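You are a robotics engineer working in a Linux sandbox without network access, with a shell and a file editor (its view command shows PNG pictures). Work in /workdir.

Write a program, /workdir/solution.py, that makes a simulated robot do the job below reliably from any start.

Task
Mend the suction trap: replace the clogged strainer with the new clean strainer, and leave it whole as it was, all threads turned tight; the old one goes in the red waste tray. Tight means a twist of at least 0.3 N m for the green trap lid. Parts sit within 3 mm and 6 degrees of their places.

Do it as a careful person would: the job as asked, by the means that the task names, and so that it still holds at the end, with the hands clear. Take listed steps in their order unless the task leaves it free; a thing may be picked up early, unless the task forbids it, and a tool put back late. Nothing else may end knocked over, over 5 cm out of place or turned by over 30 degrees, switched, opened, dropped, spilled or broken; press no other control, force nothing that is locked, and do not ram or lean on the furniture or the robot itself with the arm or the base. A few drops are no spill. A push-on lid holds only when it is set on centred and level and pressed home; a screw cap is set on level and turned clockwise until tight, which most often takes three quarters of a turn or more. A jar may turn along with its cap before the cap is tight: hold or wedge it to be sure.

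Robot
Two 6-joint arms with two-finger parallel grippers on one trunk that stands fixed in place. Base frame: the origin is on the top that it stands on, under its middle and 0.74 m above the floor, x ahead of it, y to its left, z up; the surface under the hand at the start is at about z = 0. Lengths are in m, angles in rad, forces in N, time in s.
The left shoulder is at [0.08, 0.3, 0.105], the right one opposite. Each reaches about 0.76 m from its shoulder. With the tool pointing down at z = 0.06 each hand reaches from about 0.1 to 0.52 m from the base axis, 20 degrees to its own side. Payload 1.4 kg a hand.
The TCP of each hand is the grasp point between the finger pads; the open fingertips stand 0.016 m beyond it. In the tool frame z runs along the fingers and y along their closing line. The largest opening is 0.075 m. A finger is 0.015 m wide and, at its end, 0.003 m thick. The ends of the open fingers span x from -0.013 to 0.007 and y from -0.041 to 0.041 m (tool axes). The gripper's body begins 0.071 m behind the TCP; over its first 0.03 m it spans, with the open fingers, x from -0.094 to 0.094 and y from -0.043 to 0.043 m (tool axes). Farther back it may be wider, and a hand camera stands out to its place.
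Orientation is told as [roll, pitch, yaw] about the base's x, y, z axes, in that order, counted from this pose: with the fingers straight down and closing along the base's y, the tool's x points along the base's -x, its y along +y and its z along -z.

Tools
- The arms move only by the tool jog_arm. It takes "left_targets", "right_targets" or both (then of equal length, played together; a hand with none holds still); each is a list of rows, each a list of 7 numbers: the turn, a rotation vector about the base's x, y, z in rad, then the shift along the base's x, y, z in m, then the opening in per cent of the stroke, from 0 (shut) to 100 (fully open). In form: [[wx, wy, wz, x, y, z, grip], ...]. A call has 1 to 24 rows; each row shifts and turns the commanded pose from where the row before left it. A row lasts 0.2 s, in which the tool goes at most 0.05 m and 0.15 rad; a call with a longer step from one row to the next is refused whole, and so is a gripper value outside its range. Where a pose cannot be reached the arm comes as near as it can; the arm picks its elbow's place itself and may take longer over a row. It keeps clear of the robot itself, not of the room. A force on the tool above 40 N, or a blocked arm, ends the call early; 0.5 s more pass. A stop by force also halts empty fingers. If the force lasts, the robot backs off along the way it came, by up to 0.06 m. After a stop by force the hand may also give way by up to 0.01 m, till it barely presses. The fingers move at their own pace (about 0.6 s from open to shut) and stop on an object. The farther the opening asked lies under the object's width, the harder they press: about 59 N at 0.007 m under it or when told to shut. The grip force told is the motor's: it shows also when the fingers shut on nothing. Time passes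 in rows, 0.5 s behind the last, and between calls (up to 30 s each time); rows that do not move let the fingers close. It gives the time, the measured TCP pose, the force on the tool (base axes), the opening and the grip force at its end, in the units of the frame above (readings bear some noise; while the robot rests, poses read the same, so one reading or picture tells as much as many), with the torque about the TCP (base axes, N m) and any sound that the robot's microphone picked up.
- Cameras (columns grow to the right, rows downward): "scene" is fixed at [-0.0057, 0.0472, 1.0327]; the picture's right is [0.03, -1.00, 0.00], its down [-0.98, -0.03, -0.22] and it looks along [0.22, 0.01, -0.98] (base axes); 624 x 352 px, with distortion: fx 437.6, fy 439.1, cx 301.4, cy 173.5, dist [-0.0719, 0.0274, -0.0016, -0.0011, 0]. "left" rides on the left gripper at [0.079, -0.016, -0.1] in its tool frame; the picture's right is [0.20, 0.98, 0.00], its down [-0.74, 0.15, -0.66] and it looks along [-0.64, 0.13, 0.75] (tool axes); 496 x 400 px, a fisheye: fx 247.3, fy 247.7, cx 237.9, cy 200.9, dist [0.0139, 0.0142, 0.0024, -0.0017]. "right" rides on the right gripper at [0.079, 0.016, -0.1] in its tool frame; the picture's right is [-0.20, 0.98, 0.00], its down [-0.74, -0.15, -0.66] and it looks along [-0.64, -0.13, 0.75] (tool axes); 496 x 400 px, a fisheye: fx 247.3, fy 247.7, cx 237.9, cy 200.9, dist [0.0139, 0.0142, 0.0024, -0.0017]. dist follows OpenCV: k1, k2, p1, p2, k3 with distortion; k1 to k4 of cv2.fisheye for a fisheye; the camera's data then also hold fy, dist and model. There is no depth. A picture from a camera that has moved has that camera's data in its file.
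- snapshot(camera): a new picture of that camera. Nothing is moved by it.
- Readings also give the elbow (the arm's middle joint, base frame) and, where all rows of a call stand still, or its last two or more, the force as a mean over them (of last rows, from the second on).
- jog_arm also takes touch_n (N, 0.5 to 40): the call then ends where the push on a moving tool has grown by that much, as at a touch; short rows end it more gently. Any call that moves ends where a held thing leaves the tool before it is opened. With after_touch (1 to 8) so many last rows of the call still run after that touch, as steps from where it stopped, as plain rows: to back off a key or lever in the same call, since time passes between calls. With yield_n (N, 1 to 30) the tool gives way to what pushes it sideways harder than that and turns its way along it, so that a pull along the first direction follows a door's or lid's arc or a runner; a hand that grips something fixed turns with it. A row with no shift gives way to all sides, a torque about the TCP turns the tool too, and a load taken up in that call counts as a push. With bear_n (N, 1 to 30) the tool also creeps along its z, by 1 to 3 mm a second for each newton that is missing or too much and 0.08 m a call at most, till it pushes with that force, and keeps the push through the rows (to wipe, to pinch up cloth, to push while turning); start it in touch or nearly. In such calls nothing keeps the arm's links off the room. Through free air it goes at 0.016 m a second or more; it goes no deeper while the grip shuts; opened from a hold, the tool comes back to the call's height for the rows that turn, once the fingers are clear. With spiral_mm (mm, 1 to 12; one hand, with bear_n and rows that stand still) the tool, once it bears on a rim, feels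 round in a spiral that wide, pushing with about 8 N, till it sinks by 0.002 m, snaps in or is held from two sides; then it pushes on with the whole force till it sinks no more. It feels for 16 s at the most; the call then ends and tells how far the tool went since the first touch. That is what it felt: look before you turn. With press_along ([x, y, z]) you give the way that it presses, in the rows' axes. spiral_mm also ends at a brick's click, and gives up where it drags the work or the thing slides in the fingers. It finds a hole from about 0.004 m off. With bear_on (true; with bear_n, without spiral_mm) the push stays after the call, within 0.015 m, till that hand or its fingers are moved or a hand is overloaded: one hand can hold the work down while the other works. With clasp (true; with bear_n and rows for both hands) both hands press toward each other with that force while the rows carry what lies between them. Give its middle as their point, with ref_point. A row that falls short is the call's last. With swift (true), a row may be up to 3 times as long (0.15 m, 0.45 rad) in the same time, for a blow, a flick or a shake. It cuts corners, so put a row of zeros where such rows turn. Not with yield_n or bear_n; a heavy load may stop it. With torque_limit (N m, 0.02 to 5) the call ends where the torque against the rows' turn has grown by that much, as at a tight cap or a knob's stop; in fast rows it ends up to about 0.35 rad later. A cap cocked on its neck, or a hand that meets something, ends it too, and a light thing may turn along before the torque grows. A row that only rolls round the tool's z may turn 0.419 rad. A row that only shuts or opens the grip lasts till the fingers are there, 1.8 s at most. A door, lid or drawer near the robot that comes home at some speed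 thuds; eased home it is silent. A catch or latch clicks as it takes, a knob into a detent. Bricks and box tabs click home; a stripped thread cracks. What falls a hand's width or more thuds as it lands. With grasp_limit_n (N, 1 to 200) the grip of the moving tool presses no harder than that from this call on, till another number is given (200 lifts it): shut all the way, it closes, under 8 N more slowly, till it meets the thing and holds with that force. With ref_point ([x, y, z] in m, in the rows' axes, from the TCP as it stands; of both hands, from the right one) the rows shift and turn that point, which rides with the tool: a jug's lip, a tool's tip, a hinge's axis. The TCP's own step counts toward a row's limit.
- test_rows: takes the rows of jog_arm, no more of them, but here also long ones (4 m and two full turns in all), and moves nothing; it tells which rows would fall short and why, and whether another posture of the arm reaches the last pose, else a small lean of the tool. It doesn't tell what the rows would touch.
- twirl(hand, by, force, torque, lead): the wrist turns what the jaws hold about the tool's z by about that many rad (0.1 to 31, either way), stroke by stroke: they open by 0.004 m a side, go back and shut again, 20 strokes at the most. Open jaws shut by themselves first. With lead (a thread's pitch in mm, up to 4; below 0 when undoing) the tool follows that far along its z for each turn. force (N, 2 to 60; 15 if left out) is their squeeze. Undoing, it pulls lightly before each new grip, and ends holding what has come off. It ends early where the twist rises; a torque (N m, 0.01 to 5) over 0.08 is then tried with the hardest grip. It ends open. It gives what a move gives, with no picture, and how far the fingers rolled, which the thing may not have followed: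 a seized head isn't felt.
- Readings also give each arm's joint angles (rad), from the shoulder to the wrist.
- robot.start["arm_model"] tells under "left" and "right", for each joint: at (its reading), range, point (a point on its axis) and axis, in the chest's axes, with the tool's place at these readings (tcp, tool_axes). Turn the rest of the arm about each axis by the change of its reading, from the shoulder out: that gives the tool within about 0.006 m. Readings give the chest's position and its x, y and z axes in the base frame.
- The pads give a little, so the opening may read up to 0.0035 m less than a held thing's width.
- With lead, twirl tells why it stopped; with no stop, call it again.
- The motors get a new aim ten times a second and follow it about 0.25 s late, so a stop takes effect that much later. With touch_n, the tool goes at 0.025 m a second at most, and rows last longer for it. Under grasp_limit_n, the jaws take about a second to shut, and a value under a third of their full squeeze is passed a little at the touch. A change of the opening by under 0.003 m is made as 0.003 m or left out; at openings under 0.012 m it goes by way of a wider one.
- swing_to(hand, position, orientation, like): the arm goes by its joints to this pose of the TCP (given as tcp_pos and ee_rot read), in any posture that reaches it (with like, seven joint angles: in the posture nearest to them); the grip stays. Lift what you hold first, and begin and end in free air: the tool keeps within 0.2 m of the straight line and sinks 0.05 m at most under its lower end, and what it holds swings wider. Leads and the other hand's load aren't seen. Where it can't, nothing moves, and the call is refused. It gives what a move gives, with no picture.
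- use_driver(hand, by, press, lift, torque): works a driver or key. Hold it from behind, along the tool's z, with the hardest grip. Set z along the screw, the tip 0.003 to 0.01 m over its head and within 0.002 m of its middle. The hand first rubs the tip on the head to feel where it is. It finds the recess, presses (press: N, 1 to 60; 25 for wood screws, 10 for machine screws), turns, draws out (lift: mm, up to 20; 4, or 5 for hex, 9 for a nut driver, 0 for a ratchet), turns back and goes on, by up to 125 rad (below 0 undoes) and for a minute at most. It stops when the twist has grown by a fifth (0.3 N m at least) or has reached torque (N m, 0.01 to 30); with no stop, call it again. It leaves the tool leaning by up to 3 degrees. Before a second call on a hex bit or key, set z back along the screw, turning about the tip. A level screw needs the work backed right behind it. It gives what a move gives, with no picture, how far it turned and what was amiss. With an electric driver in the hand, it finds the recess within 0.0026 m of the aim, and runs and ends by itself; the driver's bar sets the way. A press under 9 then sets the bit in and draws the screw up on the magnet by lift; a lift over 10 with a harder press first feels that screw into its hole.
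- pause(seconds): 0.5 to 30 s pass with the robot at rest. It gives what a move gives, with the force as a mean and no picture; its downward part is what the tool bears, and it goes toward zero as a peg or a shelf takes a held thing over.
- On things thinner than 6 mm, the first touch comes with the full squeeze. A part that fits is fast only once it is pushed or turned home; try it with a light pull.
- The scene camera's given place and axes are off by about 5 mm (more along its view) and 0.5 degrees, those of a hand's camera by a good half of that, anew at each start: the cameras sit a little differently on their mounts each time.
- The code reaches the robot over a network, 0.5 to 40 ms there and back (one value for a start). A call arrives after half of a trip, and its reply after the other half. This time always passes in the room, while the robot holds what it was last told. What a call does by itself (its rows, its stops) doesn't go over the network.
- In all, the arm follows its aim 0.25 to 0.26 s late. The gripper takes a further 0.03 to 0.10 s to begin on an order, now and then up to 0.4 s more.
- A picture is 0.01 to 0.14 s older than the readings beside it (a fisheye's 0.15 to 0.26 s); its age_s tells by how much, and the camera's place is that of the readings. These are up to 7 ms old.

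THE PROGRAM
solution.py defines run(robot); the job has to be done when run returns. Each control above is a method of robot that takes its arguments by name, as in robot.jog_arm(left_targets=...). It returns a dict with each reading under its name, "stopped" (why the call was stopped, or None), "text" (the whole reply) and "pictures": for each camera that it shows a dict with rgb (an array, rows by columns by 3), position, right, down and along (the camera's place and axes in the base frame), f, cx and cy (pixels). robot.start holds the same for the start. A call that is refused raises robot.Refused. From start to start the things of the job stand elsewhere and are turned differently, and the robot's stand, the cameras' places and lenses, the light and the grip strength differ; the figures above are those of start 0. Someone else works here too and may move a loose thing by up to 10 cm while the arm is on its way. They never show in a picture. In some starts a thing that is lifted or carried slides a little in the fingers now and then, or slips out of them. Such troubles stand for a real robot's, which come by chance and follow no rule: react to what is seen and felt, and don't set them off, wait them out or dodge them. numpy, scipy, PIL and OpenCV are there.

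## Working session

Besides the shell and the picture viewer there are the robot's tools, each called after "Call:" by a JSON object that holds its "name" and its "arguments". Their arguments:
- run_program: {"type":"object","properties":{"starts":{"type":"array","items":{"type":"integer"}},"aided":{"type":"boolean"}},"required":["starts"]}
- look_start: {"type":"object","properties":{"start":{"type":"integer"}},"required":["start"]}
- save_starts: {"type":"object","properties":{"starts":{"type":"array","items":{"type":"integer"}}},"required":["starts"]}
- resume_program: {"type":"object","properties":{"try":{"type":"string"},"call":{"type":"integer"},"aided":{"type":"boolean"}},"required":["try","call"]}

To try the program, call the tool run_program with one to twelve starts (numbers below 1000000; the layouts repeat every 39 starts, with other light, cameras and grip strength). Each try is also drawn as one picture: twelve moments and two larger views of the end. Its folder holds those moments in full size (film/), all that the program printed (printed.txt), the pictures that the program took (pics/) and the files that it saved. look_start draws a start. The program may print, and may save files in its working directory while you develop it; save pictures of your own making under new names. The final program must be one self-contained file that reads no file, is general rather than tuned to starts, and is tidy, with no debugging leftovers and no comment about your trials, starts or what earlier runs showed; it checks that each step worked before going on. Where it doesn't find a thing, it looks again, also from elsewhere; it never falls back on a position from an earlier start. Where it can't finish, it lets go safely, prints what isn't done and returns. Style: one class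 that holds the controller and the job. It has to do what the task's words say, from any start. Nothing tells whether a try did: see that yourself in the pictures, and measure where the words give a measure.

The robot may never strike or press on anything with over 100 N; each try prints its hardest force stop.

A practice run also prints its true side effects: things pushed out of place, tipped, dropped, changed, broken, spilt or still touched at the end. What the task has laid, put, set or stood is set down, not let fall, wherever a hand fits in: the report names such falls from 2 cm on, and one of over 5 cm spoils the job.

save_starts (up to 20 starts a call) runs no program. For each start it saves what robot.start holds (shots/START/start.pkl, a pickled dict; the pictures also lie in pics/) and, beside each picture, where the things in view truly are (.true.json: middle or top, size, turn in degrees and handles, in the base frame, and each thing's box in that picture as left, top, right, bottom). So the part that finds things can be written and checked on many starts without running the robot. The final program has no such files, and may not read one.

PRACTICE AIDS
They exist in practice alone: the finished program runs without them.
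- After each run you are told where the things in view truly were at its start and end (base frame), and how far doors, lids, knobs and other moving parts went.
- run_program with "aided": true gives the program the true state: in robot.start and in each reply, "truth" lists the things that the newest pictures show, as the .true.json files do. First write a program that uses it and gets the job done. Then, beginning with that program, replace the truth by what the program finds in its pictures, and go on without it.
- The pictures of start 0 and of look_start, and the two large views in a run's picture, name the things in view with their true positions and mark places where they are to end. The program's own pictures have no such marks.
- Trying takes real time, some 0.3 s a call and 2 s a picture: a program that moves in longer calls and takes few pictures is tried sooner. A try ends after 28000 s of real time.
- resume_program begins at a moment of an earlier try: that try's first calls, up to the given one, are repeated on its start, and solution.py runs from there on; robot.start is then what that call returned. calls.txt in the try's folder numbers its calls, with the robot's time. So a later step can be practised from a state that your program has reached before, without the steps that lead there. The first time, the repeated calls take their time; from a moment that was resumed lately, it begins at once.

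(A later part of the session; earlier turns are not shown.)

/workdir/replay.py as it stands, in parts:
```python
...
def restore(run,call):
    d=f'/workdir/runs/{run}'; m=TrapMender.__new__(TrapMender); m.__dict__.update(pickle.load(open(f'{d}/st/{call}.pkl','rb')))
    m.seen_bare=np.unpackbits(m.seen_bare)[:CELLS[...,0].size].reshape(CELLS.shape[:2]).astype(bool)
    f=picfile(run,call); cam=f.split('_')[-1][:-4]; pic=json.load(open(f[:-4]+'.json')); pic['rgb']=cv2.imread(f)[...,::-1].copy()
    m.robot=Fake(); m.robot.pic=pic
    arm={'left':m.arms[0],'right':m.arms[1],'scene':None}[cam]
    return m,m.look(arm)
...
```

```bash
cd /workdir && sed -n 276,290p src/f_control.py; cat src/b_shapes.py src/c_pictures.py
```

```text
        self.play(arm, best.path)

    def site(self, arm, name, kind, pose):
        """A place where a part is taken or left, with the free way that it needs above it."""
        part = THINGS[name]
        rise = max(part.entry - part.seat + 0.014, 0.045) if kind == TRAP else 0.05
        return Record(pose=pose, rise=rise, heights=self.chart(arm, (name,), arms=False))

    def stance(self, arm, hold, site, width):
        """The best yaw about its own axis, with the cost, for a part that is held so to go down onto a site."""
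        radial = np.arctan2(*(site.pose[:3, 3] - arm.geometry.points[0])[1::-1])
        points, best = hand_points(width), Record(cost=np.inf, yaw=radial)
        for turn in sorted(np.radians(np.arange(-180, 180, 15)), key=abs):
            low = axial(site.pose, radial + turn) @ inverse(hold)
            cost = 6 * abs(low[2, 1]) * tilt_of(site.pose)


# ---------------------------------------------------------------- shapes

NOTHING, GREEN, BLUE, YELLOW, RED, WHITE, SLATE, MESH, FINGER, UNSURE = range(10)


def turned(colours, profile, place=np.eye(4)):
    """Solid of revolution from (radius, height) pairs in mm, with a colour for each face."""
    profile = np.reshape(profile, (-1, 2)) / 1000
    return Record(profile=profile, place=place, colours=np.resize(colours, len(profile) - 1))


def tapered(colour, low, high, place=np.eye(4)):
    """Convex solid between two rectangles, each (z, least x, most x, least y, most y) in mm."""
    corners = np.array([[r[i], r[j], r[0]] for r in (low, high)
                        for i, j in ((1, 3), (2, 3), (2, 4), (1, 4))]) / 1000
    faces = corners[[(0, 1, 2), (4, 5, 6), (0, 1, 4), (1, 2, 5), (2, 3, 6), (3, 0, 7)]]
    normals = unit(np.cross(faces[:, 1] - faces[:, 0], faces[:, 2] - faces[:, 0]))
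    normals *= np.sign(np.sum(normals * (faces[:, 0] - corners.mean(0)), 1))[:, None]
    edges = [(k + i, k + (i + 1) % 4) for k in (0, 4) for i in range(4)] + [(i, i + 4) for i in range(4)]
    return Record(profile=None, place=place, colours=np.full(6, colour), normals=normals,
                  levels=np.sum(normals * faces[:, 0], 1), edges=corners[edges])


def meet(solid, eye, rays):
    """Distance along each ray to a solid and the face that is met, all in the solid's frame."""
    with np.errstate(all='ignore'):
        if solid.profile is None:
            rate = rays @ solid.normals.T
            reach = (solid.levels - solid.normals @ eye) / rate
            enter = np.where(rate < 0, reach, -np.inf)
            leave = np.where(rate >= 0, reach, np.inf).min(1)
            near = enter.max(1)
            return np.where((near < leave) & (near > 0), near, np.inf), enter.argmax(1)
        (r0, z0), (dr, dz) = solid.profile[:-1].T, np.diff(solid.profile, axis=0).T
        flat = np.abs(dz) < 1e-6
        rise, spread = rays[:, 2:], np.sum(rays[:, :2] ** 2, 1, keepdims=True)
        drift, off = rays[:, :2] @ eye[:2, None], eye[:2] @ eye[:2]
        slope = dr / np.where(flat, 1, dz)
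        radius = r0 + slope * (eye[2] - z0)
        a, b = spread - (slope * rise) ** 2, drift - radius * slope * rise
        root = np.sqrt(b * b - a * (off - radius ** 2))
        near = np.full(a.shape, np.inf)
        for sign in (-1, 1):
            reach = np.where(flat, (z0 - eye[2]) / rise, (sign * root - b) / a)
            share = np.where(flat, (np.sqrt(off + reach * (2 * drift + reach * spread)) - r0) / dr,
                             (eye[2] + reach * rise - z0) / dz)
            near = np.where((share >= 0) & (share <= 1) & (reach > 0) & (reach < near), reach, near)
        return near.min(1), near.argmin(1)


def cast(scene, rays):
    """Distance, colour and face that camera rays meet in a list of (shape, pose in the camera)."""
    near = np.full(len(rays), np.inf)
    colour, face = np.zeros((2, len(rays)), int)
    solids = [(solid, pose) for shape, pose in scene for solid in shape]
    for number, (solid, pose) in enumerate(solids, 1):
        back = inverse(pose @ solid.place)
        reach, met = meet(solid, back[:3, 3], rays @ back[:3, :3].T)
        front = reach < near
        near[front], colour[front], face[front] = reach[front], solid.colours[met[front]], 100 * number + met[front]
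    return near, colour, face


def contours(shape, eye, pitch):
    """Points and tangents on all creases and outlines of a shape that is seen from an eye."""
    points, tangents = [], []
    for solid in shape:
        own = []
        if solid.profile is None:
            lines = list(solid.edges)
        else:
            lines, seen = [], carry(inverse(solid.place), eye)
            for radius, height in solid.profile[solid.profile[:, 0] > 0]:
                angle = np.linspace(0, 2 * np.pi, int(2 * np.pi * radius / pitch) + 4, endpoint=False)
                cos, sin = np.cos(angle), np.sin(angle)
                own.append((np.c_[radius * cos, radius * sin, height + 0 * cos], np.c_[-sin, cos, 0 * cos]))
            for (r0, z0), (r1, z1) in zip(solid.profile, solid.profile[1:]):
                if abs(z1 - z0) > pitch:
                    cos = (r0 + (r1 - r0) / (z1 - z0) * (seen[2] - z0)) / (np.hypot(*seen[:2]) + 1e-9)
                    for angle in np.arctan2(seen[1], seen[0]) + np.array([-1, 1]) * np.arccos(np.clip(cos, -1, 1)):
                        lines.append([(r * np.cos(angle), r * np.sin(angle), z) for r, z in ((r0, z0), (r1, z1))])
        for start, end in np.reshape(lines, (-1, 2, 3)):
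            count = int(np.linalg.norm(end - start) / pitch)
            share = (np.arange(count)[:, None] + 0.5) / max(count, 1)
            own.append((start + share * (end - start), np.tile(unit(end - start), (count, 1))))
        points.append(carry(solid.place, np.vstack([p for p, _ in own])))
        tangents.append(np.vstack([t for _, t in own]) @ solid.place[:3, :3].T)
    return np.vstack(points), np.vstack(tangents)


# ---------------------------------------------------------------- pictures

def project(view, points):
    """Pixels of points given in the camera's frame."""
    x, y, z = np.moveaxis(points, -1, 0)
    k = view.dist
    if view.fisheye:
        radius = np.hypot(x, y) + 1e-12
        angle = np.arctan2(radius, z)
        scale = angle * np.polyval([k[3], k[2], k[1], k[0], 1], angle ** 2) / radius
        x, y = x * scale, y * scale
    else:
        x, y = (np.clip(v / np.maximum(z, 1e-3), -1.2, 1.2) for v in (x, y))
        square = x * x + y * y
        scale = np.polyval([k[4], k[1], k[0], 1], square)
        x, y = (x * scale + 2 * k[2] * x * y + k[3] * (square + 2 * x * x),
                y * scale + 2 * k[3] * x * y + k[2] * (square + 2 * y * y))
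    return np.stack([x, y], -1) * view.focal + view.centre


def unproject(view, pixels):
    """Unit rays of pixels in the camera's frame."""
    wanted = (np.asarray(pixels, float) - view.centre) / view.focal
    guess = wanted.copy()
    for _ in range(5):
        if view.fisheye:
            angle = np.linalg.norm(guess, axis=-1, keepdims=True)
            rays = np.concatenate([unit(guess) * np.sin(angle), np.cos(angle)], -1)
        else:
            rays = unit(np.concatenate([guess, np.ones_like(guess[..., :1])], -1))
        guess += 0.9 * (wanted - (project(view, rays) - view.centre) / view.focal)
    return rays


def sample(image, pixels):
    """Interpolated values of an image at an array of pixels."""
    flat = np.asarray(pixels, np.float32).reshape(-1, 2)
    padded = np.resize(flat, (len(flat) // 1000 + 1, 1000, 2))
    values = cv2.remap(image, padded, None, cv2.INTER_LINEAR, borderMode=cv2.BORDER_REPLICATE)
    return values.reshape(-1, *image.shape[2:])[:len(flat)].reshape(np.shape(pixels)[:-1] + image.shape[2:])


def in_picture(view, pixels, margin=3):
    inside = np.all((pixels > margin) & (pixels < view.size - 1 - margin), -1)
    return inside & (np.linalg.norm(pixels - view.centre, axis=-1) < 286 - margin) if view.fisheye else inside


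def ramp(values, low, high):
    return np.clip((values - low) / (high - low), 0, 1)


def table_colour(view, known=None):
    """The colour of the table top, which all other colours are measured against."""
    spots = np.mgrid[0.02:0.46:0.01, -0.3:0.7:0.01, 0:1].reshape(3, -1).T
    pixels = project(view, carry(inverse(view.pose), spots))
    colours = sample(cv2.blur(view.rgb, (5, 5)), pixels[in_picture(view, pixels)])
    red, blue = np.log(colours[:, [0, 2]] / colours[:, [1]]).T
    likely = (red < -0.06) & (red > -0.5) & (np.abs(blue) < 0.3) & (colours[:, 1] > 75)
    if known is not None:
        likely &= np.hypot(red - np.log(known[0] / known[1]), blue - np.log(known[2] / known[1])) < 0.07
    if likely.sum() < 40:
        return known if known is not None else np.array([150.0, 178.0, 160.0])
    return np.median(colours[likely], 0)


def make_view(picture, pose, known_table=None):
    """A picture with its camera's data and, for each colour, how well each pixel matches it."""
    rgb = np.asarray(picture['rgb'], np.float32) + 1
    view = Record(rgb=rgb, pose=pose, fisheye=picture['model'] == 'fisheye', dist=picture['dist'],
                  focal=np.array([picture['f'], picture['fy']]), size=np.array(rgb.shape[1::-1]),
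                  centre=np.array([picture['cx'], picture['cy']]))
    view.table = table_colour(view, known_table)
    view.tone = cv2.GaussianBlur(rgb, (0, 0), 0.8) / view.table.astype(np.float32)
    tone = view.tone + 0.03
    red, blue = np.log(tone[..., 0] / tone[..., 1]), np.log(tone[..., 2] / tone[..., 1])
    light = view.tone.max(2)
    plain = ramp(red, -0.12, 0.0) * ramp(red, 0.6, 0.4) * ramp(blue, -0.3, -0.12) * ramp(blue, 0.7, 0.5)
    dark = plain * ramp(light, 0.85, 0.5)
    yellow = ramp(blue, -0.3, -0.7) * ramp(red, 0.0, 0.15) * ramp(red, 0.85, 0.65)
    view.match = {
        GREEN: ramp(red, -0.17, -0.4) * ramp(blue, 0.15, 0.0),
        BLUE: ramp(blue - red, 0.45, 0.85) * ramp(red, 0.0, -0.2) * ramp(blue, 0.1, 0.3),
        YELLOW: yellow,
        RED: ramp(red, 0.5, 0.85) * ramp(blue, -0.7, -0.4),
        WHITE: ramp(red, 0.03, 0.12) * plain * ramp(light, 0.4, 0.85),
        SLATE: dark,
        FINGER: dark,
        MESH: np.maximum(yellow, ramp(light, 0.6, 0.35) * ramp(red, -0.1, 0.1)),
    }
    view.bare = ramp(np.hypot(red, blue), 0.13, 0.07) * ramp(light, 0.45, 0.6)
    return view


def expected_edges(view, shape, pose, others, spacing):
    """The edges that a shape should show: points on it, pixels, normals and both sides' colours."""
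    distance = np.linalg.norm(pose[:3, 3])
    own, tangents = contours(shape, inverse(pose)[:3, 3], max(0.001, spacing * distance / view.focal[0]))
    points = carry(pose, own)
    keep = cast([(shape, pose)], unit(points))[0] > np.linalg.norm(points, axis=1) - 0.002
    own, points, tangents = own[keep], points[keep], tangents[keep]
    pixels = project(view, points)
    along = unit(project(view, points + 1e-4 * tangents @ pose[:3, :3].T) - pixels)
    normals = np.c_[-along[:, 1], along[:, 0]]
    rays = unproject(view, pixels + np.array([-4, -1.2, 1.2, 4])[:, None, None] * normals).reshape(-1, 3)
    depth, colour, face = (a.reshape(4, -1) for a in cast([(shape, pose)] + others, rays))
    mine = (face > 0) & (face < 100 * len(shape) + 100)
    hidden = ~mine & (depth < np.linalg.norm(points, axis=1))
    hidden |= (colour == UNSURE) | (~mine & (colour == FINGER))
    keep = in_picture(view, pixels) & ~hidden.any(0) & (face[1] != face[2]) & (mine[1] | mine[2])
    clean = (colour[0] == colour[1]) & (colour[2] == colour[3])
    crease = colour[1] == colour[2]
    keep &= ~crease | (clean & (face[0] == face[1]) & (face[2] == face[3]))
    return Record(own=own[keep], pixels=pixels[keep], normals=normals[keep], crease=crease[keep],
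                  back=colour[1, keep], front=colour[2, keep], hidden=1 - keep.mean() if len(keep) else 1)


def find_edges(view, edges, reach):
    """How far along its normal each edge is found, and how clearly."""
    offsets = np.arange(-reach - 4, reach + 4.1, 0.5)
    spots = edges.pixels[:, None] + offsets[:, None] * edges.normals[:, None]
    tone = sample(view.tone, spots)
    level = np.zeros(spots.shape[:2], np.float32)
    for colour in set(edges.back) | set(edges.front):
        if colour in view.match:
            sign = (edges.front == colour) * 1.0 - (edges.back == colour)
            level[sign != 0] += sign[sign != 0, None] * sample(view.match[colour], spots[sign != 0])
    level[(edges.back != NOTHING) & (edges.front != NOTHING)] *= 0.7
    change = np.linalg.norm(tone[:, 2:] - tone[:, :-2], axis=2)
    rise = (level[:, 11:-5] + level[:, 14:-2] - level[:, 5:-11] - level[:, 2:-14]) / 2
    shading = change[:, 7:-7] / (tone[:, 8:-8].max(2) + 0.2)
    clarity = np.where(edges.crease[:, None], np.minimum(4 * shading, 0.6 + shading) * (reach <= 4), rise)
    rows = np.arange(len(spots))[:, None]
    best = np.argmax(clarity * np.exp(-0.5 * (offsets[8:-8] / reach) ** 2), 1)[:, None]
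    near = best + 7 + np.arange(-3, 4)
    steepest = near[rows, np.argmax(change[rows, near], 1)[:, None]] + np.arange(-2, 3)
    weights = change[rows, steepest]
    weights = np.maximum(weights - 0.5 * weights[:, 2:3], 1e-9)
    found = np.sum(weights * offsets[steepest + 1], 1) / weights.sum(1)
    return found, ramp(clarity[rows, best][:, 0], 0.2, 0.6)


def pixel_rates(view, points, normals, pivot):
    """How fast points move along picture normals as they are shifted and turned about a pivot."""
    pixels = project(view, points)
    shift = np.stack([np.sum((project(view, points + step) - pixels) * normals, 1) / 1e-5
                      for step in 1e-5 * np.eye(3)], 1)
    return np.c_[shift, np.cross(points - pivot, shift)]


def fit(view, shape, pose, doubt, others=(), reaches=(14, 8, 4, 3)):
    """Move a shape's pose in the camera's frame onto the edges in the picture.

    doubt is the covariance of the given pose. The result tells which share of the outline was found."""
    guess, trust = pose, np.linalg.inv(doubt)
    result = Record(pose=pose, share=0.0, count=0, doubt=doubt, edges=None)
    for reach in reaches:
        edges = expected_edges(view, shape, pose, list(others), 5 if reach > 4 else 3)
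        if len(edges.own) < 10:
            return Record(pose=pose, share=0.0, count=0, doubt=doubt, edges=None)
        found, clarity = find_edges(view, edges, reach)
        targets = edges.pixels + found[:, None] * edges.normals
        for width in np.geomspace(reach / 2, max(0.7, reach / 8), 5):
            points = carry(pose, edges.own)
            miss = np.sum((targets - project(view, points)) * edges.normals, 1)
            rates = pixel_rates(view, points, edges.normals, pose[:3, 3])
            weights = clarity * np.where(edges.crease, 0.3, 1) / (1 + (miss / width) ** 2) ** 2 / (1.5 * width) ** 2
            known = rates.T @ (weights[:, None] * rates) + trust
            pose = stepped(pose, np.linalg.solve(known, rates.T @ (weights * miss) + trust @ gap(pose, guess)))
        good = (clarity > 0.3) & (np.abs(miss) < 1.5)
        outline, creases = good[~edges.crease], 0.4 * good[edges.crease].sum()
        count = outline.sum() + creases
        edges.targets, edges.weights, edges.miss = targets, weights, miss
        result = Record(pose=pose, share=count / (len(outline) + creases + 1), count=count, doubt=np.linalg.inv(known), edges=edges)
    return result
```

```bash
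cd /workdir && cat devwrap.py; cat lg.sh; cat res.py; cat replay.py; cat ed.py; cat mk.sh; ls runs | tail -20
```

```text
# ---- practice-only instrumentation
import pickle as _pk, time as _tm, traceback as _tb, copy as _cp
_LOG=[]; _ST=Record(truth={},clock=0,calls=0,depth=0,m=None,pics=0,reply=None)
_TN={TRAP:'suction trap',TRAY:'red waste tray',LID:'green trap lid',BAFFLE:'blue baffle',OLD:'clogged strainer',CLEAN:'clean strainer'}
def _v(x,k=1000,n=1): return '['+' '.join(f'{k*a:.{n}f}' for a in np.ravel(x))+']'
def _log(*a): _LOG.append(f'{_ST.calls:4d} {_ST.clock:6.1f} '+' '*_ST.depth+' '.join(str(x) for x in a))
class _Spy:
    def __init__(s,r): s._r=r; s.start=r.start; s.Refused=r.Refused
    def __getattr__(s,n):
        def f(**k):
            _ST.calls+=1
            try: o=getattr(s._r,n)(**k)
            except s.Refused as e: _log('REFUSED',n,str(e)[:200]); raise
            if n=='snapshot':
                _ST.truth={t['name']:t for t in o.get('truth',[]) if 'centre' in t}; _ST.pics+=1; _log('PIC',k['camera'])
            else:
                _ST.clock=o.get('clock',_ST.clock); _ST.reply=o
                ex=[l for l in o['text'].split('\n') if l and not l.startswith(('left_','right_','chest','clock')) and 'joints allow' not in l and not l.startswith('stop')]
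                if ex or o['stopped']: _log('TEXT',o['stopped'],[e[:160] for e in ex])
            return o
        return f
def _true(name):
    t=_ST.truth.get(_TN[name])
    return None if t is None else np.array(t['centre'])
def _cmp(m,name):
    p=m.pose_of(name); t=_true(name)
    if p is None: return '-'
    c=carry(p,THINGS[name].height/2*UP); out='at '+_v(p[:3,3],1000,0)+f' tilt {np.degrees(tilt_of(p)):.1f}'
    if t is not None:
        out+=' err '+_v(c-t)+f" ttilt {_ST.truth[_TN[name]]['tilt']}"
        if name!=TRAP and _true(TRAP) is not None and TRAP in m.standing: out+=' rel '+_v(c-t-(m.standing[TRAP][:3,3]+.049*UP-_true(TRAP)))
        if name==TRAP: out+=f" yaw {np.degrees(yaw_of(p)):.1f}/{_ST.truth[_TN[name]]['yaw']}"
    return out
def _force(arm):
    o=_ST.reply; return 'F'+_v(o[arm.side+'_wrist_force'],1,0)+' M'+_v(o[arm.side+'_moment'],1,2) if o else ''
def _wrap(name,after=None,before=None):
    if not hasattr(TrapMender,name): return
    f=getattr(TrapMender,name)
    def g(m,*a,**k):
        _ST.m=m
        if before: _log(name,before(m,*a,**k)); _ST.depth+=1
        try: r=f(m,*a,**k)
        except RuntimeError as e:
            if before: _log('!!',name,e)
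            raise
        finally:
            if before: _ST.depth-=1
        t=after(m,r,*a,**k) if after else None
        if t is not None: _log(name,t)
        return r
    setattr(TrapMender,name,g)
_names=lambda m,*a,**k:' '.join(x if isinstance(x,str) else getattr(x,'side','') for x in a if isinstance(x,(str,Record)))
for _n in('survey','unscrew','screw_on','move','take','leave','find','insert','recover','withdraw','set_upright'): _wrap(_n,before=_names)
_ex=examine
def examine(*a,**k):
    r=_ex(*a,**k); _ST.fits.append('x' if r is None else f'{r.share:.2f}/{r.region.match:.2f}/{r.region.sight:.2f}'); return r
_ST.fits=[]
def _fits():
    s=sorted(set(_ST.fits),key=lambda x:x.replace('x','0'))[-2:]+([f'({len(_ST.fits)})'] if len(_ST.fits)>1 else []); _ST.fits=[]; return ' '.join(s)
_wrap('see_trap',lambda m,r,v,*a,**k:f'{r} {_fits()} '+_cmp(m,TRAP))
_wrap('see',lambda m,r,v,n:None if n==TRAP else f'{n} {r} {_fits()} '+_cmp(m,n))
_wrap('see_load',lambda m,r,v:f'{r} {_fits()} '+_cmp(m,v.arm.load)+' grip '+_v(carry(v.arm.hold,THINGS[v.arm.load].grip*UP))+' axis '+_v(v.arm.hold[:2,2],57.3))
_wrap('settle',lambda m,r,arm,goal,*a:_v(gap(m.tool(arm),goal)))
_wrap('travel',lambda m,r,arm,goal:arm.side+' to '+_v(goal[:3,3],1000,0)+' miss '+_v(gap(m.tool(arm),goal))+' room '+_v(getattr(_ST,'room',0)))
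_wrap('sink',lambda m,r,arm,low,h:f'{1000*h:.0f} above {1000*r:.1f} xy '+_v((carry(m.tool(arm),arm.hold[:3,3])-carry(low,arm.hold[:3,3]))[:2])+' '+_force(arm))
_wrap('squeeze',lambda m,r,arm,n:f'{arm.width} '+_force(arm)+' '+str(_ST.reply[arm.side+'_grasp_force']))
_wrap('plan_move',lambda m,r,*a:f'{r.grip.arm.side} lean {np.degrees(getattr(r.grip,"lean",0)):.0f} cost {r.cost:.2f} {r.kind} '+_v(r.goal[:3,3],1000,0))
_wrap('see_fitted',lambda m,r,v,n:f'{n} {r} {_fits()} '+_cmp(m,n)+' in '+_v(m.fitted[n][:3,3]))
_wrap('plan_stroke',lambda m,r,*a:f'{r.arm.side} lean {np.degrees(r.lean):.0f} {r.low:.2f} {r.high:.2f}')
_fo=TrapMender.follow
def _follow(m,arm,poses,pace=0.5,free=True):
    _fo(m,arm,poses,pace,free)
    import sys
    if sys._getframe(1).f_code.co_name not in('straight','grip_lid'): _log('follow',f'yaw {yaw_of(m.tool(arm)@frame(turn=TOOL_DOWN)):.3f}',_v(gap(m.tool(arm),poses[-1])),_force(arm))
TrapMender.follow=_follow
_cl=TrapMender.play
def _play(m,arm,path,pace=1.0,free=True):
    import sys
    b=sys._getframe(1).f_locals.get('best')
    if b is not None and hasattr(b,'room'): _ST.room=[b.room[0],b.room.min(),b.room[-1]]
    return _cl(m,arm,path,pace,free)
TrapMender.play=_play
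_lk=TrapMender.look
def _look(m,arm=None):
    import os; os.makedirs('st',exist_ok=True)
    _pk.dump({k:v for k,v in vars(m).items() if k!='robot'}|{'seen_bare':np.packbits(m.seen_bare)},open(f'st/{_ST.calls+1}.pkl','wb'))
    return _lk(m,arm)
TrapMender.look=_look
_run=run
def run(robot):
    t=_tm.process_time()
    try: _run(_Spy(robot))
    except BaseException: e=_tb.format_exc(); _log(e); print(e[-300:])
    if _ST.m:
        for a in _ST.m.arms: _log(a.side,'errors',_v(a.errors),'lag',_v(a.lag.T))
    print('calls',_ST.calls,'pics',_ST.pics,'clock',_ST.clock,'cpu %.0f'%(_tm.process_time()-t))
    open('log.txt','w').write('\n'.join(_LOG)+'\n')
#!/bin/bash
# lg.sh run from to [pattern-to-drop]
grep -v "PIC\|^  File\|^    \S\|^     *[~^]${4:+\|$4}" /workdir/runs/$1*/log.txt | awk -v a=${2:-0} -v b=${3:-9999} '$1>=a && $1<=b' | cut -c1-${W:-175}
# res.py RUN PICCALL 'code using m'  -> dev solution that resumes at call PICCALL-1
import sys,glob,base64,subprocess,textwrap
d=glob.glob(f'/workdir/runs/{sys.argv[1]}*')[0]; b=base64.b64encode(open(f'{d}/st/{sys.argv[2]}.pkl','rb').read()).decode()
open('/workdir/extra.py','w').write(f'''
def run(robot):
    import pickle,base64
    m=TrapMender.__new__(TrapMender); m.__dict__.update(pickle.loads(base64.b64decode("{b}"))); m.robot=robot
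    m.seen_bare=np.unpackbits(m.seen_bare)[:CELLS[...,0].size].reshape(CELLS.shape[:2]).astype(bool)
    _ST.calls={int(sys.argv[2])-1}; _ST.m=m
'''+textwrap.indent(sys.argv[3],'    ')+'\n')
subprocess.run(['/workdir/mk.sh','dev','extra.py']); print('resume',d.split('/')[-1],int(sys.argv[2])-1)
from dev import *
for f in sorted(glob.glob('/workdir/src/[f-z]_*.py')): pass
exec(''.join(open(f).read() for f in sorted(glob.glob('/workdir/src/[f-z]_*.py'))))
import os
class Fake:
    Refused=KeyError
    def snapshot(s,camera): return {'pictures':{camera:s.pic}}
def picfile(run,call):
    d=f'/workdir/runs/{run}'; calls=sorted(int(os.path.basename(x)[:-4]) for x in glob.glob(d+'/st/*.pkl'))
    pics=sorted(glob.glob(d+'/pics/*.png'),key=lambda x:int(os.path.basename(x).split('_')[0]))
    return pics[len(pics)-len(calls):][calls.index(call)]
def restore(run,call):
    d=f'/workdir/runs/{run}'; m=TrapMender.__new__(TrapMender); m.__dict__.update(pickle.load(open(f'{d}/st/{call}.pkl','rb')))
    m.seen_bare=np.unpackbits(m.seen_bare)[:CELLS[...,0].size].reshape(CELLS.shape[:2]).astype(bool)
    f=picfile(run,call); cam=f.split('_')[-1][:-4]; pic=json.load(open(f[:-4]+'.json')); pic['rgb']=cv2.imread(f)[...,::-1].copy()
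    m.robot=Fake(); m.robot.pic=pic
    arm={'left':m.arms[0],'right':m.arms[1],'scene':None}[cam]
    return m,m.look(arm)
FITS=[]; _fit=fit
def fit(*a,**k):
    r=_fit(*a,**k); FITS.append(r); return r
def shot(v,fits=None,pad=15):
    fits=fits or [max(FITS,key=lambda f:f.share)]; FITS.clear()
    im=cut(draw(v,fits),v,fits[0],pad).copy() if fits[0].edges is not None else draw(v,[]); cv2.putText(im,' '.join('%.2f'%f.share for f in fits),(5,25),0,.8,(0,255,255),2); return im
import dev; dev.fit=fit
import sys
def sub(f,a,b,n=1):
    p='/workdir/src/'+[x for x in __import__('os').listdir('/workdir/src') if x.startswith(f+'_')][0]; s=open(p).read()
    assert s.count(a)>=1 and (n==0 or s.count(a)==n),(f,s.count(a),a[:80]); open(p,'w').write(s.replace(a,b))
def method(f,name,new):
    """replace a whole method/function"""
    import re,os
    p='/workdir/src/'+[x for x in os.listdir('/workdir/src') if x.startswith(f+'_')][0]; s=open(p).read()
    m=re.search(r'^( *)(@staticmethod\n *)?def '+name+r'\(',s,re.M); assert m,name; ind=len(m.group(1))
    lines=s[m.start():].split('\n'); k=2 if m.group(2) else 1
    while k<len(lines) and (not lines[k].strip() or len(lines[k])-len(lines[k].lstrip())>ind): k+=1
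    while not lines[k-1].strip(): k-=1
    rest=lines[k:]
    if not new.strip():
        while rest and not rest[0].strip(): rest=rest[1:]
        open(p,'w').write(s[:m.start()]+'\n'.join(rest)); return
    open(p,'w').write(s[:m.start()]+new.strip('\n')+'\n'+'\n'.join(rest))
#!/bin/bash
# mk.sh [dev] [extra file]
cd /workdir; cat src/[a-z]_*.py > solution.py
[ "$1" = dev ] && cat $2 devwrap.py </dev/null >> solution.py
python3 -c "import solution" && wc -l solution.py
007_start0
008_start0
009_start0
010_start0
010_start13
010_start26
010_start33
010_start34
011_start0
012_start26
013_start26
014_start26
015_start26
016_start26
017_start0
017_start1
017_start2
017_start3
017_start4
017_start5
```

```bash
cd /workdir && W=170 ./lg.sh 017_start4 285 345 "plan_" | head -70
```

```text
 285  430.5 move green lid suction trap
 285  430.5  leave green lid 
 286  433.3   travel left to [325 426 179] miss [16.6 0.5 30.9 28.2 -152.3 -2.3] room [-1.2 -1.2 18.9]
 287  433.3   see_load True 0.97/0.97/0.93 at [304 425 110] tilt 6.2 err [18.5 0.8 -0.1] ttilt 7 rel [0.2 -1.8 -0.1] grip [0.2 0.1 -1.5] axis [-8.4 0.1]
 287  433.3   see_trap True 0.97/0.91/0.45 at [326 425 0] tilt 0.0 err [18.8 2.1 -0.0] ttilt 0 yaw -132.2/-133.0
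 292  442.7   settle [2.2 0.4 5.5 6.5 -20.0 -1.1]
 293  442.7   see_load True 0.94/0.97/0.93 at [323 424 128] tilt 1.2 err [18.2 0.4 -0.9] ttilt 2 rel [-0.6 -1.6 -0.9] grip [0.2 0.2 -1.6] axis [-8.4 0.3]
 293  442.7   see_trap True 0.99/0.87/0.59 at [325 425 0] tilt 0.0 err [18.4 1.8 0.0] ttilt 0 yaw -132.3/-133.0
 293  442.7   insert left
 298  449.4    settle [4.0 0.5 -3.6 -0.2 -12.3 1.2]
 299  451.0    sink 0 above 14.2 xy [-3.9 -1.1] F[0 1 22] M[-0.15 -0.15 -0.01]
 305  457.6    settle [3.1 0.8 -3.9 -0.5 -3.7 3.7]
 306  459.1    sink 0 above 10.1 xy [-3.9 -1.6] F[-1 1 28] M[-0.23 -0.25 -0.03]
 312  465.8    settle [2.4 -0.4 -3.1 -10.9 -4.0 2.2]
 313  467.1    sink 0 above 10.4 xy [-3.1 -1.4] F[-2 2 31] M[-0.23 -0.32 -0.07]
 319  473.8    settle [2.5 1.4 -3.8 1.2 3.8 -0.7]
 320  475.3    sink 0 above 10.1 xy [-3.4 -3.1] F[-3 1 34] M[-0.41 -0.33 -0.01]
 326  482.0    settle [-1.4 0.6 -0.6 -0.4 3.1 2.0]
 327  483.3    sink 0 above 9.1 xy [1.2 -0.1] F[-1 -1 28] M[-0.16 -0.35 -0.01]
 333  490.1    settle [0.0 0.2 -0.6 0.1 -0.6 -0.2]
 334  491.5    TEXT stopped in row 4 (left hand): the force on the tool passed its limit at 67 N (the readings are from after the stop); the commanded pose is now the mea
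 334  491.5    !! insert the left arm was stopped
 334  491.5   !! leave the left arm was stopped
 334  491.5  !! move the left arm was stopped
 334  491.5 recover 
 335  493.4  TEXT None ['stops so far: 1, the hardest at 67 N']
 335  493.4 move green lid suction trap
 335  493.4  leave green lid 
 336  494.2   TEXT None ['stops so far: 1, the hardest at 67 N']
 337  497.3   TEXT None ['stops so far: 1, the hardest at 67 N']
 337  497.3   travel left to [326 425 177] miss [-13.6 -3.5 34.1 22.3 -18.8 5.1] room [0.5 0.5 18.9]
 338  497.3   see_load True 0.91/0.96/0.94 at [334 426 107] tilt 8.1 err [18.5 0.2 0.7] ttilt 10 rel [0.1 -1.6 0.7] grip [0.2 0.4 -3.7] axis [-14.8 0.6]
 338  497.3   see_trap True 0.89/0.88/0.52 at [325 424 0] tilt 0.0 err [17.7 1.2 -0.0] ttilt 0 yaw -132.4/-133.0
 339  499.9   TEXT None ['stops so far: 1, the hardest at 67 N']
 340  501.8   TEXT None ['stops so far: 1, the hardest at 67 N']
 341  503.5   TEXT None ['stops so far: 1, the hardest at 67 N']
 342  505.0   TEXT None ['stops so far: 1, the hardest at 67 N']
 343  506.5   TEXT None ['stops so far: 1, the hardest at 67 N']
 343  506.5   settle [-8.1 -2.7 4.6 -8.9 20.0 3.2]
 344  506.5   see_load True 0.92/0.95/0.94 at [333 427 129] tilt 0.4 err [18.1 -1.1 0.1] ttilt 0 rel [0.4 -2.2 0.1] grip [-0.1 0.4 -3.8] axis [-15.7 0.8]
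 344  506.5   see_trap True 0.97/0.85/0.43 at [325 424 0] tilt 0.0 err [18.4 1.1 0.0] ttilt 0 yaw -132.5/-133.0
 344  506.5   insert left
 345  508.5    TEXT None ['stops so far: 1, the hardest at 67 N']
```

```bash
cd /workdir && W=200 ./lg.sh 017_start0 112 135 ; W=200 ./lg.sh 017_start5 0 999 | grep -B6 -A2 "left the tool" | head -30; cat runs/017_start0/printed.txt | head -30
```

```text
 112  213.5   travel left to [210 -136 72] miss [-0.3 -0.4 -2.9 5.2 -0.6 -0.1] room [20.4 20.0 50.0]
 113  213.5   see_load True 0.92/0.87/0.90 at [210 -135 53] tilt 0.4 err [-6.6 -0.7 3.7] ttilt 0 rel [-1.5 0.0 3.7] grip [0.2 0.2 -2.0] axis [-12.0 0.1]
 115  217.3   sink -4 above 6.9 xy [-0.3 0.5] F[0 -4 8] M[0.07 -0.03 0.04]
 119  221.6   see blue baffle True 0.99/0.89/1.00 at [210 -136 2] tilt 0.0 err [-7.2 -2.8 2.1] ttilt 0 rel [-2.1 -2.0 2.1]
 119  221.6 move clogged strainer waste tray
 119  221.6  plan_move left lean 36 cost 0.63 waste tray [351 -164 4]
 119  221.6  take clogged strainer 
 121  226.2   travel left to [189 49 152] miss [-0.6 0.4 -0.0 -1.5 -2.5 -0.9] room [27.0 21.8 21.8]
 122  226.2   see_trap True 0.92/0.68/0.45 at [190 48 0] tilt 0.0 err [-3.7 -1.8 0.0] ttilt 0 yaw -57.2/-58.0
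 122  226.2   see_fitted clogged strainer True 0.89/0.87/0.42 at [190 48 37] tilt 0.4 err [-4.8 -0.9 1.2] ttilt 0 rel [-1.1 1.0 1.2] in [0.2 -0.2 36.7]
 123  227.7   settle [-0.3 -0.3 3.1 -10.6 -2.2 4.0]
 125  229.7   see_trap True 0.83/0.70/0.60 at [190 48 0] tilt 0.0 err [-3.9 -1.8 0.0] ttilt 0 yaw -57.1/-58.0
 125  229.7   see_fitted clogged strainer True 0.82/0.76/0.22 at [190 49 36] tilt 1.3 err [-4.9 -0.5 0.7] ttilt 0 rel [-1.0 1.3 0.7] in [-1.0 0.7 36.2]
 129  234.4   settle [0.1 0.1 -0.2 3.9 0.3 -0.5]
 131  237.6   squeeze 0.013 F[-0 -2 1] M[-0.04 -0.04 0.04] 24.9
 132  240.1   TEXT stopped in row 8 (left hand): the held thing left the tool; the commanded pose is now the measured one ['stopped in row 8 (left hand): the held thing left the tool; the commanded po
 132  240.1   !! take the left arm was stopped
 132  240.1  !! move the left arm was stopped
 132  240.1 recover 
 133  241.2 find clogged strainer
 134  241.2  see clogged strainer False x (36) -
 134  241.2  withdraw left
 118  221.1   see_fitted clogged strainer True 0.84/0.88/0.55 at [184 76 38] tilt 0.3 err [-2.4 1.3 2.1] ttilt 0 rel [-1.3 1.2 2.1] in [-0.0 -0.1 37.6]
 119  222.7   settle [0.4 0.1 2.9 -3.7 0.5 2.9]
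 121  224.6   see_trap True 0.78/0.74/0.72 at [183 77 0] tilt 0.0 err [-1.5 1.0 0.0] ttilt 0 yaw -88.3/-89.0
 121  224.6   see_fitted clogged strainer True 0.81/0.87/0.39 at [184 77 37] tilt 0.6 err [-2.5 2.0 1.1] ttilt 0 rel [-1.0 0.9 1.1] in [0.3 0.3 36.6]
 126  230.6   settle [-0.5 0.7 -0.7 2.4 3.3 1.0]
 128  233.4   squeeze 0.0129 F[0 -3 2] M[-0.04 -0.03 0.00] 24.3
 129  236.1   TEXT stopped in row 9 (left hand): the held thing left the tool; the commanded pose is now the measured one ['stopped in row 9 (left hand): the held thing left the tool; the commanded po
 129  236.1   !! take the left arm was stopped
 129  236.1  !! move the left arm was stopped
Setback: the left arm was stopped.
Setback: the clean strainer is elsewhere than planned.
Setback: the blue baffle does not go in.
calls 445 pics 60 clock 707.6 cpu 30
```

```bash
cd /workdir && W=190 ./lg.sh 017_start4 255 287 ; tail -2 runs/017_start4/log.txt | cut -c1-300; ls runs/017_start4; sed -n '283,288p' runs/017_start4/calls.txt | cut -c1-300
```

```text
 255  393.5    sink 0 above 9.5 xy [1.0 -0.9] F[-0 1 29] M[-0.29 -0.19 -0.02]
 261  400.8    settle [-4.5 -1.0 -2.8 -8.5 24.8 1.3]
 262  402.3    sink 0 above 9.3 xy [4.5 1.5] F[-1 -0 28] M[-0.30 -0.22 -0.04]
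 268  409.2    settle [-0.8 -0.4 -0.1 -1.2 5.0 0.8]
 269  410.5    sink 0 above 9.1 xy [1.2 1.6] F[0 1 29] M[-0.29 -0.23 -0.01]
 275  417.6    settle [-2.6 0.7 -0.4 6.3 9.8 0.8]
 276  418.9    sink 0 above 8.4 xy [3.2 -1.6] F[2 1 27] M[-0.37 -0.29 -0.01]
 282  426.3    settle [-1.2 -0.7 -0.6 -8.5 5.9 -1.5]
 283  427.6    sink 0 above 9.1 xy [3.2 2.3] F[3 2 27] M[-0.23 -0.25 0.05]
 284  428.9    !! insert the green lid does not go in
 284  428.9   !! leave the green lid does not go in
 284  428.9  !! move the green lid does not go in
 284  428.9 recover 
 285  430.5 move green lid suction trap
 285  430.5  plan_move left lean 0 cost 0.03 suction trap [325 426 91]
 285  430.5  leave green lid 
 286  433.3   travel left to [325 426 179] miss [16.6 0.5 30.9 28.2 -152.3 -2.3] room [-1.2 -1.2 18.9]
 287  433.3   see_load True 0.97/0.97/0.93 at [304 425 110] tilt 6.2 err [18.5 0.8 -0.1] ttilt 7 rel [0.2 -1.8 -0.1] grip [0.2 0.1 -1.5] axis [-8.4 0.1]
 287  433.3   see_trap True 0.97/0.91/0.45 at [326 425 0] tilt 0.0 err [18.8 2.1 -0.0] ttilt 0 yaw -132.2/-133.0
 413  596.0 left errors [-6.5 2.0 -18.5 -64.6 -17.5 -13.6 -1.6 2.4 -2.7 -0.9 -4.3 -1.6 324.7 423.7 -2312.4] lag [-3.6 37.9 20.0 52.3 8.2 -0.7 5.0 12.3 19.5 17.5 17.6 6.7]
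 413  596.0 right errors [0.0 0.0 0.0 0.0 0.0 0.0 0.0 0.0 0.0 0.0 0.0 0.0 0.0 0.0 0.0] lag [5.5 9.6 -9.4 -1.3 0.3 10.5 3.9 7.3 20.1 5.2 6.9 5.2]
calls.txt
film
film.png
log.txt
pics
printed.txt
solution.py
st
283 427.6 s jog_arm
284 428.9 s jog_arm
285 430.5 s jog_arm
286 433.3 s jog_arm
287 433.3 s snapshot
288 435.4 s jog_arm
```

```bash
cd /workdir && W=190 ./lg.sh 017_start4 205 256 "plan_"; python3 - <<'E'
from replay import *
for c in (227,287):
    try:
        m,v=restore('017_start4',c); a=m.arms[0]; print(c,a.joints.round(3),a.geometry.limits.T, a.lag.T.round(3))
    except Exception as e: print(c,e)
E
```

```text
 205  328.8    settle [-1.0 0.4 -1.0 -0.1 3.5 3.2]
 206  330.1    sink 20 above 1.5 xy [0.4 -0.7] F[5 2 2] M[-0.07 0.04 0.02]
 207  331.4    sink 10 above 1.7 xy [-1.0 0.3] F[2 -1 3] M[0.01 0.09 0.06]
 208  332.7    sink 0 above 2.5 xy [0.2 0.2] F[-1 2 2] M[-0.05 0.00 -0.05]
 209  334.3    sink -4 above 5.6 xy [2.5 1.0] F[2 2 8] M[0.03 -0.14 -0.04]
 213  338.6   see_trap True 0.97/0.84/0.72 at [326 425 0] tilt 0.0 err [19.3 1.8 -0.0] ttilt 0 yaw -132.3/-133.0
 213  338.6   see_fitted blue baffle True 0.95/0.88/0.93 at [327 425 86] tilt 0.4 err [19.5 1.5 1.0] ttilt 0 rel [0.1 -0.3 1.0] in [-0.0 0.4 86.0]
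 213  338.6 move green lid suction trap
 213  338.6  take green lid 
 215  344.0   travel left to [199 531 83] miss [-0.3 -0.2 -1.6 -5.5 3.4 -8.5] room [38.3 21.2 21.2]
 216  344.0   see green lid True 0.98/0.96/1.00 at [202 536 2] tilt 0.0 err [17.5 4.9 1.4] ttilt 0 rel [-1.8 3.1 1.4]
 217  345.7   settle [-0.9 -0.1 0.0 3.8 1.0 -1.6]
 219  347.4   see green lid True 0.95/0.97/0.99 at [202 535 2] tilt 0.0 err [18.3 4.2 1.2] ttilt 0 rel [-1.0 2.4 1.2]
 222  350.9   settle [0.2 0.5 0.2 2.2 1.4 -1.8]
 224  353.5   squeeze 0.0428 F[1 1 3] M[-0.03 0.07 0.02] 36.5
 226  355.4   see_load True 0.96/0.97/0.94 at [200 534 27] tilt 0.5 err [16.4 3.8 0.7] ttilt 0 rel [-2.9 2.0 0.7] grip [-0.2 0.1 0.0] axis [-11.2 -0.5]
 226  355.4  leave green lid 
 227  360.3   travel left to [326 425 179] miss [-0.9 3.4 2.9 19.1 -1.1 21.3] room [42.7 18.9 18.9]
 228  360.3   see_load True 0.95/0.96/0.94 at [327 420 136] tilt 1.3 err [18.1 0.8 -0.1] ttilt 2 rel [-1.2 -1.0 -0.1] grip [-0.1 0.0 -0.3] axis [-11.1 -0.2]
 228  360.3   see_trap True 0.95/0.88/0.58 at [325 426 0] tilt 0.0 err [18.4 2.6 0.0] ttilt 0 yaw -132.3/-133.0
 228  360.3   insert left
 233  366.9    settle [0.5 -0.5 -4.4 -8.7 8.5 -3.2]
 234  368.4    sink 0 above 14.4 xy [0.3 1.3] F[-0 1 22] M[-0.20 -0.05 0.03]
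 240  375.3    settle [-0.6 0.7 -3.7 -1.7 11.9 1.4]
 241  376.8    sink 0 above 10.5 xy [0.4 -0.9] F[-1 -0 27] M[-0.31 -0.16 -0.05]
 247  383.8    settle [-1.4 -1.4 -3.5 -9.8 6.9 0.4]
 248  385.4    sink 0 above 14.1 xy [1.8 0.9] F[-1 1 24] M[-0.20 -0.07 0.03]
 254  392.2    settle [-0.9 0.8 -2.7 -4.3 6.2 4.5]
 255  393.5    sink 0 above 9.5 xy [1.0 -0.9] F[-0 1 29] M[-0.29 -0.19 -0.02]
227 [Errno 2] No such file or directory: '/workdir/runs/017_start4/st/227.pkl'
287 [-0.443  0.152  1.58   1.443  1.625  0.01 ] [[-2.5831 -1.5359  0.0349 -1.5359  0.0349 -2.0595]
 [ 3.0194  2.0595  3.0543  1.5359  3.1067  2.0595]] [[ 0.     0.055  0.057  0.028  0.017 -0.005]
 [ 0.008  0.005  0.005  0.026  0.017  0.01 ]]
```

```bash
cd /workdir && ls runs/017_start4/pics | tail -22 | tr '\n' ' '; ls runs/017_start3/pics | tail -42 | tr '\n' ' '; W=170 ./lg.sh 017_start3 0 999 "plan_\|settle" | tail -60 | head -40
```

```text
217_left.json 217_left.png 248_left.json 248_left.png 252_left.json 252_left.png 255_left.json 255_left.png 262_left.json 262_left.png 265_left.json 265_left.png 327_left.json 327_left.png 333_left.json 333_left.png 381_left.json 381_left.png 387_left.json 387_left.png 449_left.json 449_left.png 195_scene.json 195_scene.png 197_left.json 197_left.png 200_left.json 200_left.png 204_left.json 204_left.png 211_left.json 211_left.png 213_left.json 213_left.png 220_left.json 220_left.png 223_left.json 223_left.png 226_left.json 226_left.png 233_left.json 233_left.png 235_left.json 235_left.png 251_left.json 251_left.png 254_left.json 254_left.png 257_left.json 257_left.png 266_left.json 266_left.png 268_left.json 268_left.png 288_left.json 288_left.png 292_left.json 292_left.png 297_left.json 297_left.png 306_left.json 306_left.png 309_scene.json 309_scene.png  200  328.9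   travel left to [408 468 179] miss [-1.1 1.9 -3.0 3.0 10.5 0.2] room [10.6 10.6 14.0]
 201  328.9   see_load True 0.92/0.98/0.93 at [410 466 115] tilt 0.6 err [5.4 1.8 1.9] ttilt 1 rel [-2.0 -2.3 1.9] grip [-0.7 -0.1 -2.2] axis [-17.1 -0.3]
 201  328.9   see_trap True 0.98/0.80/0.70 at [407 467 0] tilt 0.0 err [6.1 3.1 0.0] ttilt 0 yaw -62.2/-62.0
 201  328.9   insert left
 207  336.3    sink 54 above 0.1 xy [-0.8 -1.3] F[6 2 3] M[0.03 0.12 0.03]
 208  337.6    sink 40 above -1.3 xy [-1.2 0.8] F[6 3 2] M[-0.04 0.04 0.05]
 209  338.9    sink 27 above -0.2 xy [-0.7 -0.3] F[6 2 2] M[0.00 0.10 -0.04]
 210  340.2    sink 13 above -1.4 xy [-1.4 0.2] F[0 -0 2] M[-0.02 0.02 0.01]
 211  341.6    sink 0 above 2.7 xy [-2.1 -0.7] F[4 2 6] M[0.02 0.04 -0.03]
 212  342.7    sink -4 above 6.7 xy [-2.2 -0.6] F[4 2 8] M[0.06 0.06 0.01]
 216  347.0   see_trap True 0.98/0.85/0.78 at [407 467 0] tilt 0.0 err [6.2 2.8 0.0] ttilt 0 yaw -62.4/-62.0
 216  347.0   see_fitted clean strainer True 0.98/0.96/0.59 at [405 466 37] tilt 0.3 err [5.0 1.6 1.4] ttilt 0 rel [-1.2 -1.2 1.4] in [-0.1 -2.3 36.9]
 216  347.0 move blue baffle suction trap
 216  347.0  take blue baffle 
 218  352.1   travel left to [287 363 73] miss [1.8 -0.2 3.2 3.0 -8.9 -1.3] room [21.8 21.2 21.2]
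 219  352.1   see blue baffle True 0.96/0.90/1.00 at [288 363 1] tilt 0.0 err [6.6 1.1 0.9] ttilt 0 rel [0.4 -1.7 0.9]
 222  355.5   see blue baffle True 0.88/0.90/0.98 at [287 364 0] tilt 0.0 err [6.2 2.4 0.4] ttilt 0 rel [0.0 -0.4 0.4]
 228  363.3   squeeze 0.0218 F[-2 -1 1] M[0.01 0.01 -0.03] 21.0
 230  365.3   see_load True 0.88/0.92/0.90 at [288 365 31] tilt 0.4 err [6.0 2.0 -0.9] ttilt 0 rel [-0.2 -0.8 -0.9] grip [-0.5 0.0 -0.7] axis [-11.7 0.2]
 230  365.3  leave blue baffle 
 231  369.0   travel left to [406 466 153] miss [-1.6 -3.4 -5.1 -13.8 17.8 -7.9] room [40.4 14.1 14.1]
 232  369.0   see_load True 0.95/0.92/0.90 at [408 470 135] tilt 1.8 err [4.5 1.4 2.1] ttilt 1 rel [-1.8 -1.4 2.1] grip [-0.3 0.1 -0.8] axis [-11.1 0.5]
 232  369.0   see_trap True 0.98/0.86/0.75 at [407 467 0] tilt 0.0 err [6.0 2.7 0.0] ttilt 0 yaw -62.3/-62.0
 232  369.0   insert left
 238  376.5    sink 20 above 2.0 xy [0.0 -0.2] F[6 3 2] M[0.01 0.05 -0.02]
 239  377.8    sink 10 above 4.8 xy [-1.2 -1.2] F[6 3 3] M[-0.05 0.07 0.04]
 244  384.0    sink 20 above -0.2 xy [-0.1 -0.6] F[6 3 2] M[-0.01 0.07 -0.02]
 245  385.9    sink 10 above 3.9 xy [-1.5 -0.8] F[5 2 3] M[-0.03 0.05 0.03]
 246  387.2    sink 0 above 3.2 xy [0.7 0.5] F[1 0 3] M[0.01 0.01 0.00]
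 247  388.5    sink -4 above 6.5 xy [2.5 1.1] F[1 2 6] M[0.05 -0.05 -0.02]
 251  393.1   see_trap True 0.99/0.84/0.80 at [407 466 0] tilt 0.0 err [6.2 2.1 0.0] ttilt 0 yaw -62.3/-62.0
 251  393.1   see_fitted blue baffle True 0.89/0.84/0.92 at [408 466 87] tilt 0.6 err [5.4 0.7 1.9] ttilt 0 rel [-0.8 -1.4 1.9] in [0.4 0.2 86.9]
 251  393.1 move green lid suction trap
 251  393.1  take green lid 
 253  399.5   travel left to [317 631 84] miss [0.7 4.5 0.6 8.2 -3.2 4.9] room [37.4 21.1 21.1]
 254  399.5   see green lid True 0.96/0.97/1.00 at [319 630 3] tilt 0.0 err [2.8 4.3 2.5] ttilt 0 rel [-3.4 2.2 2.5]
 259  404.9   see green lid True 0.96/0.97/0.99 at [320 630 3] tilt 0.0 err [4.0 4.0 2.3] ttilt 0 rel [-2.2 1.9 2.3]
 266  413.4   squeeze 0.0429 F[-3 -3 0] M[0.02 -0.02 0.02] 35.7
 268  415.4   see_load True 0.98/0.97/0.96 at [319 629 30] tilt 0.0 err [2.2 3.7 2.0] ttilt 1 rel [-4.0 1.6 2.0] grip [0.8 0.0 1.2] axis [-17.3 0.0]
 268  415.4  leave green lid 
```

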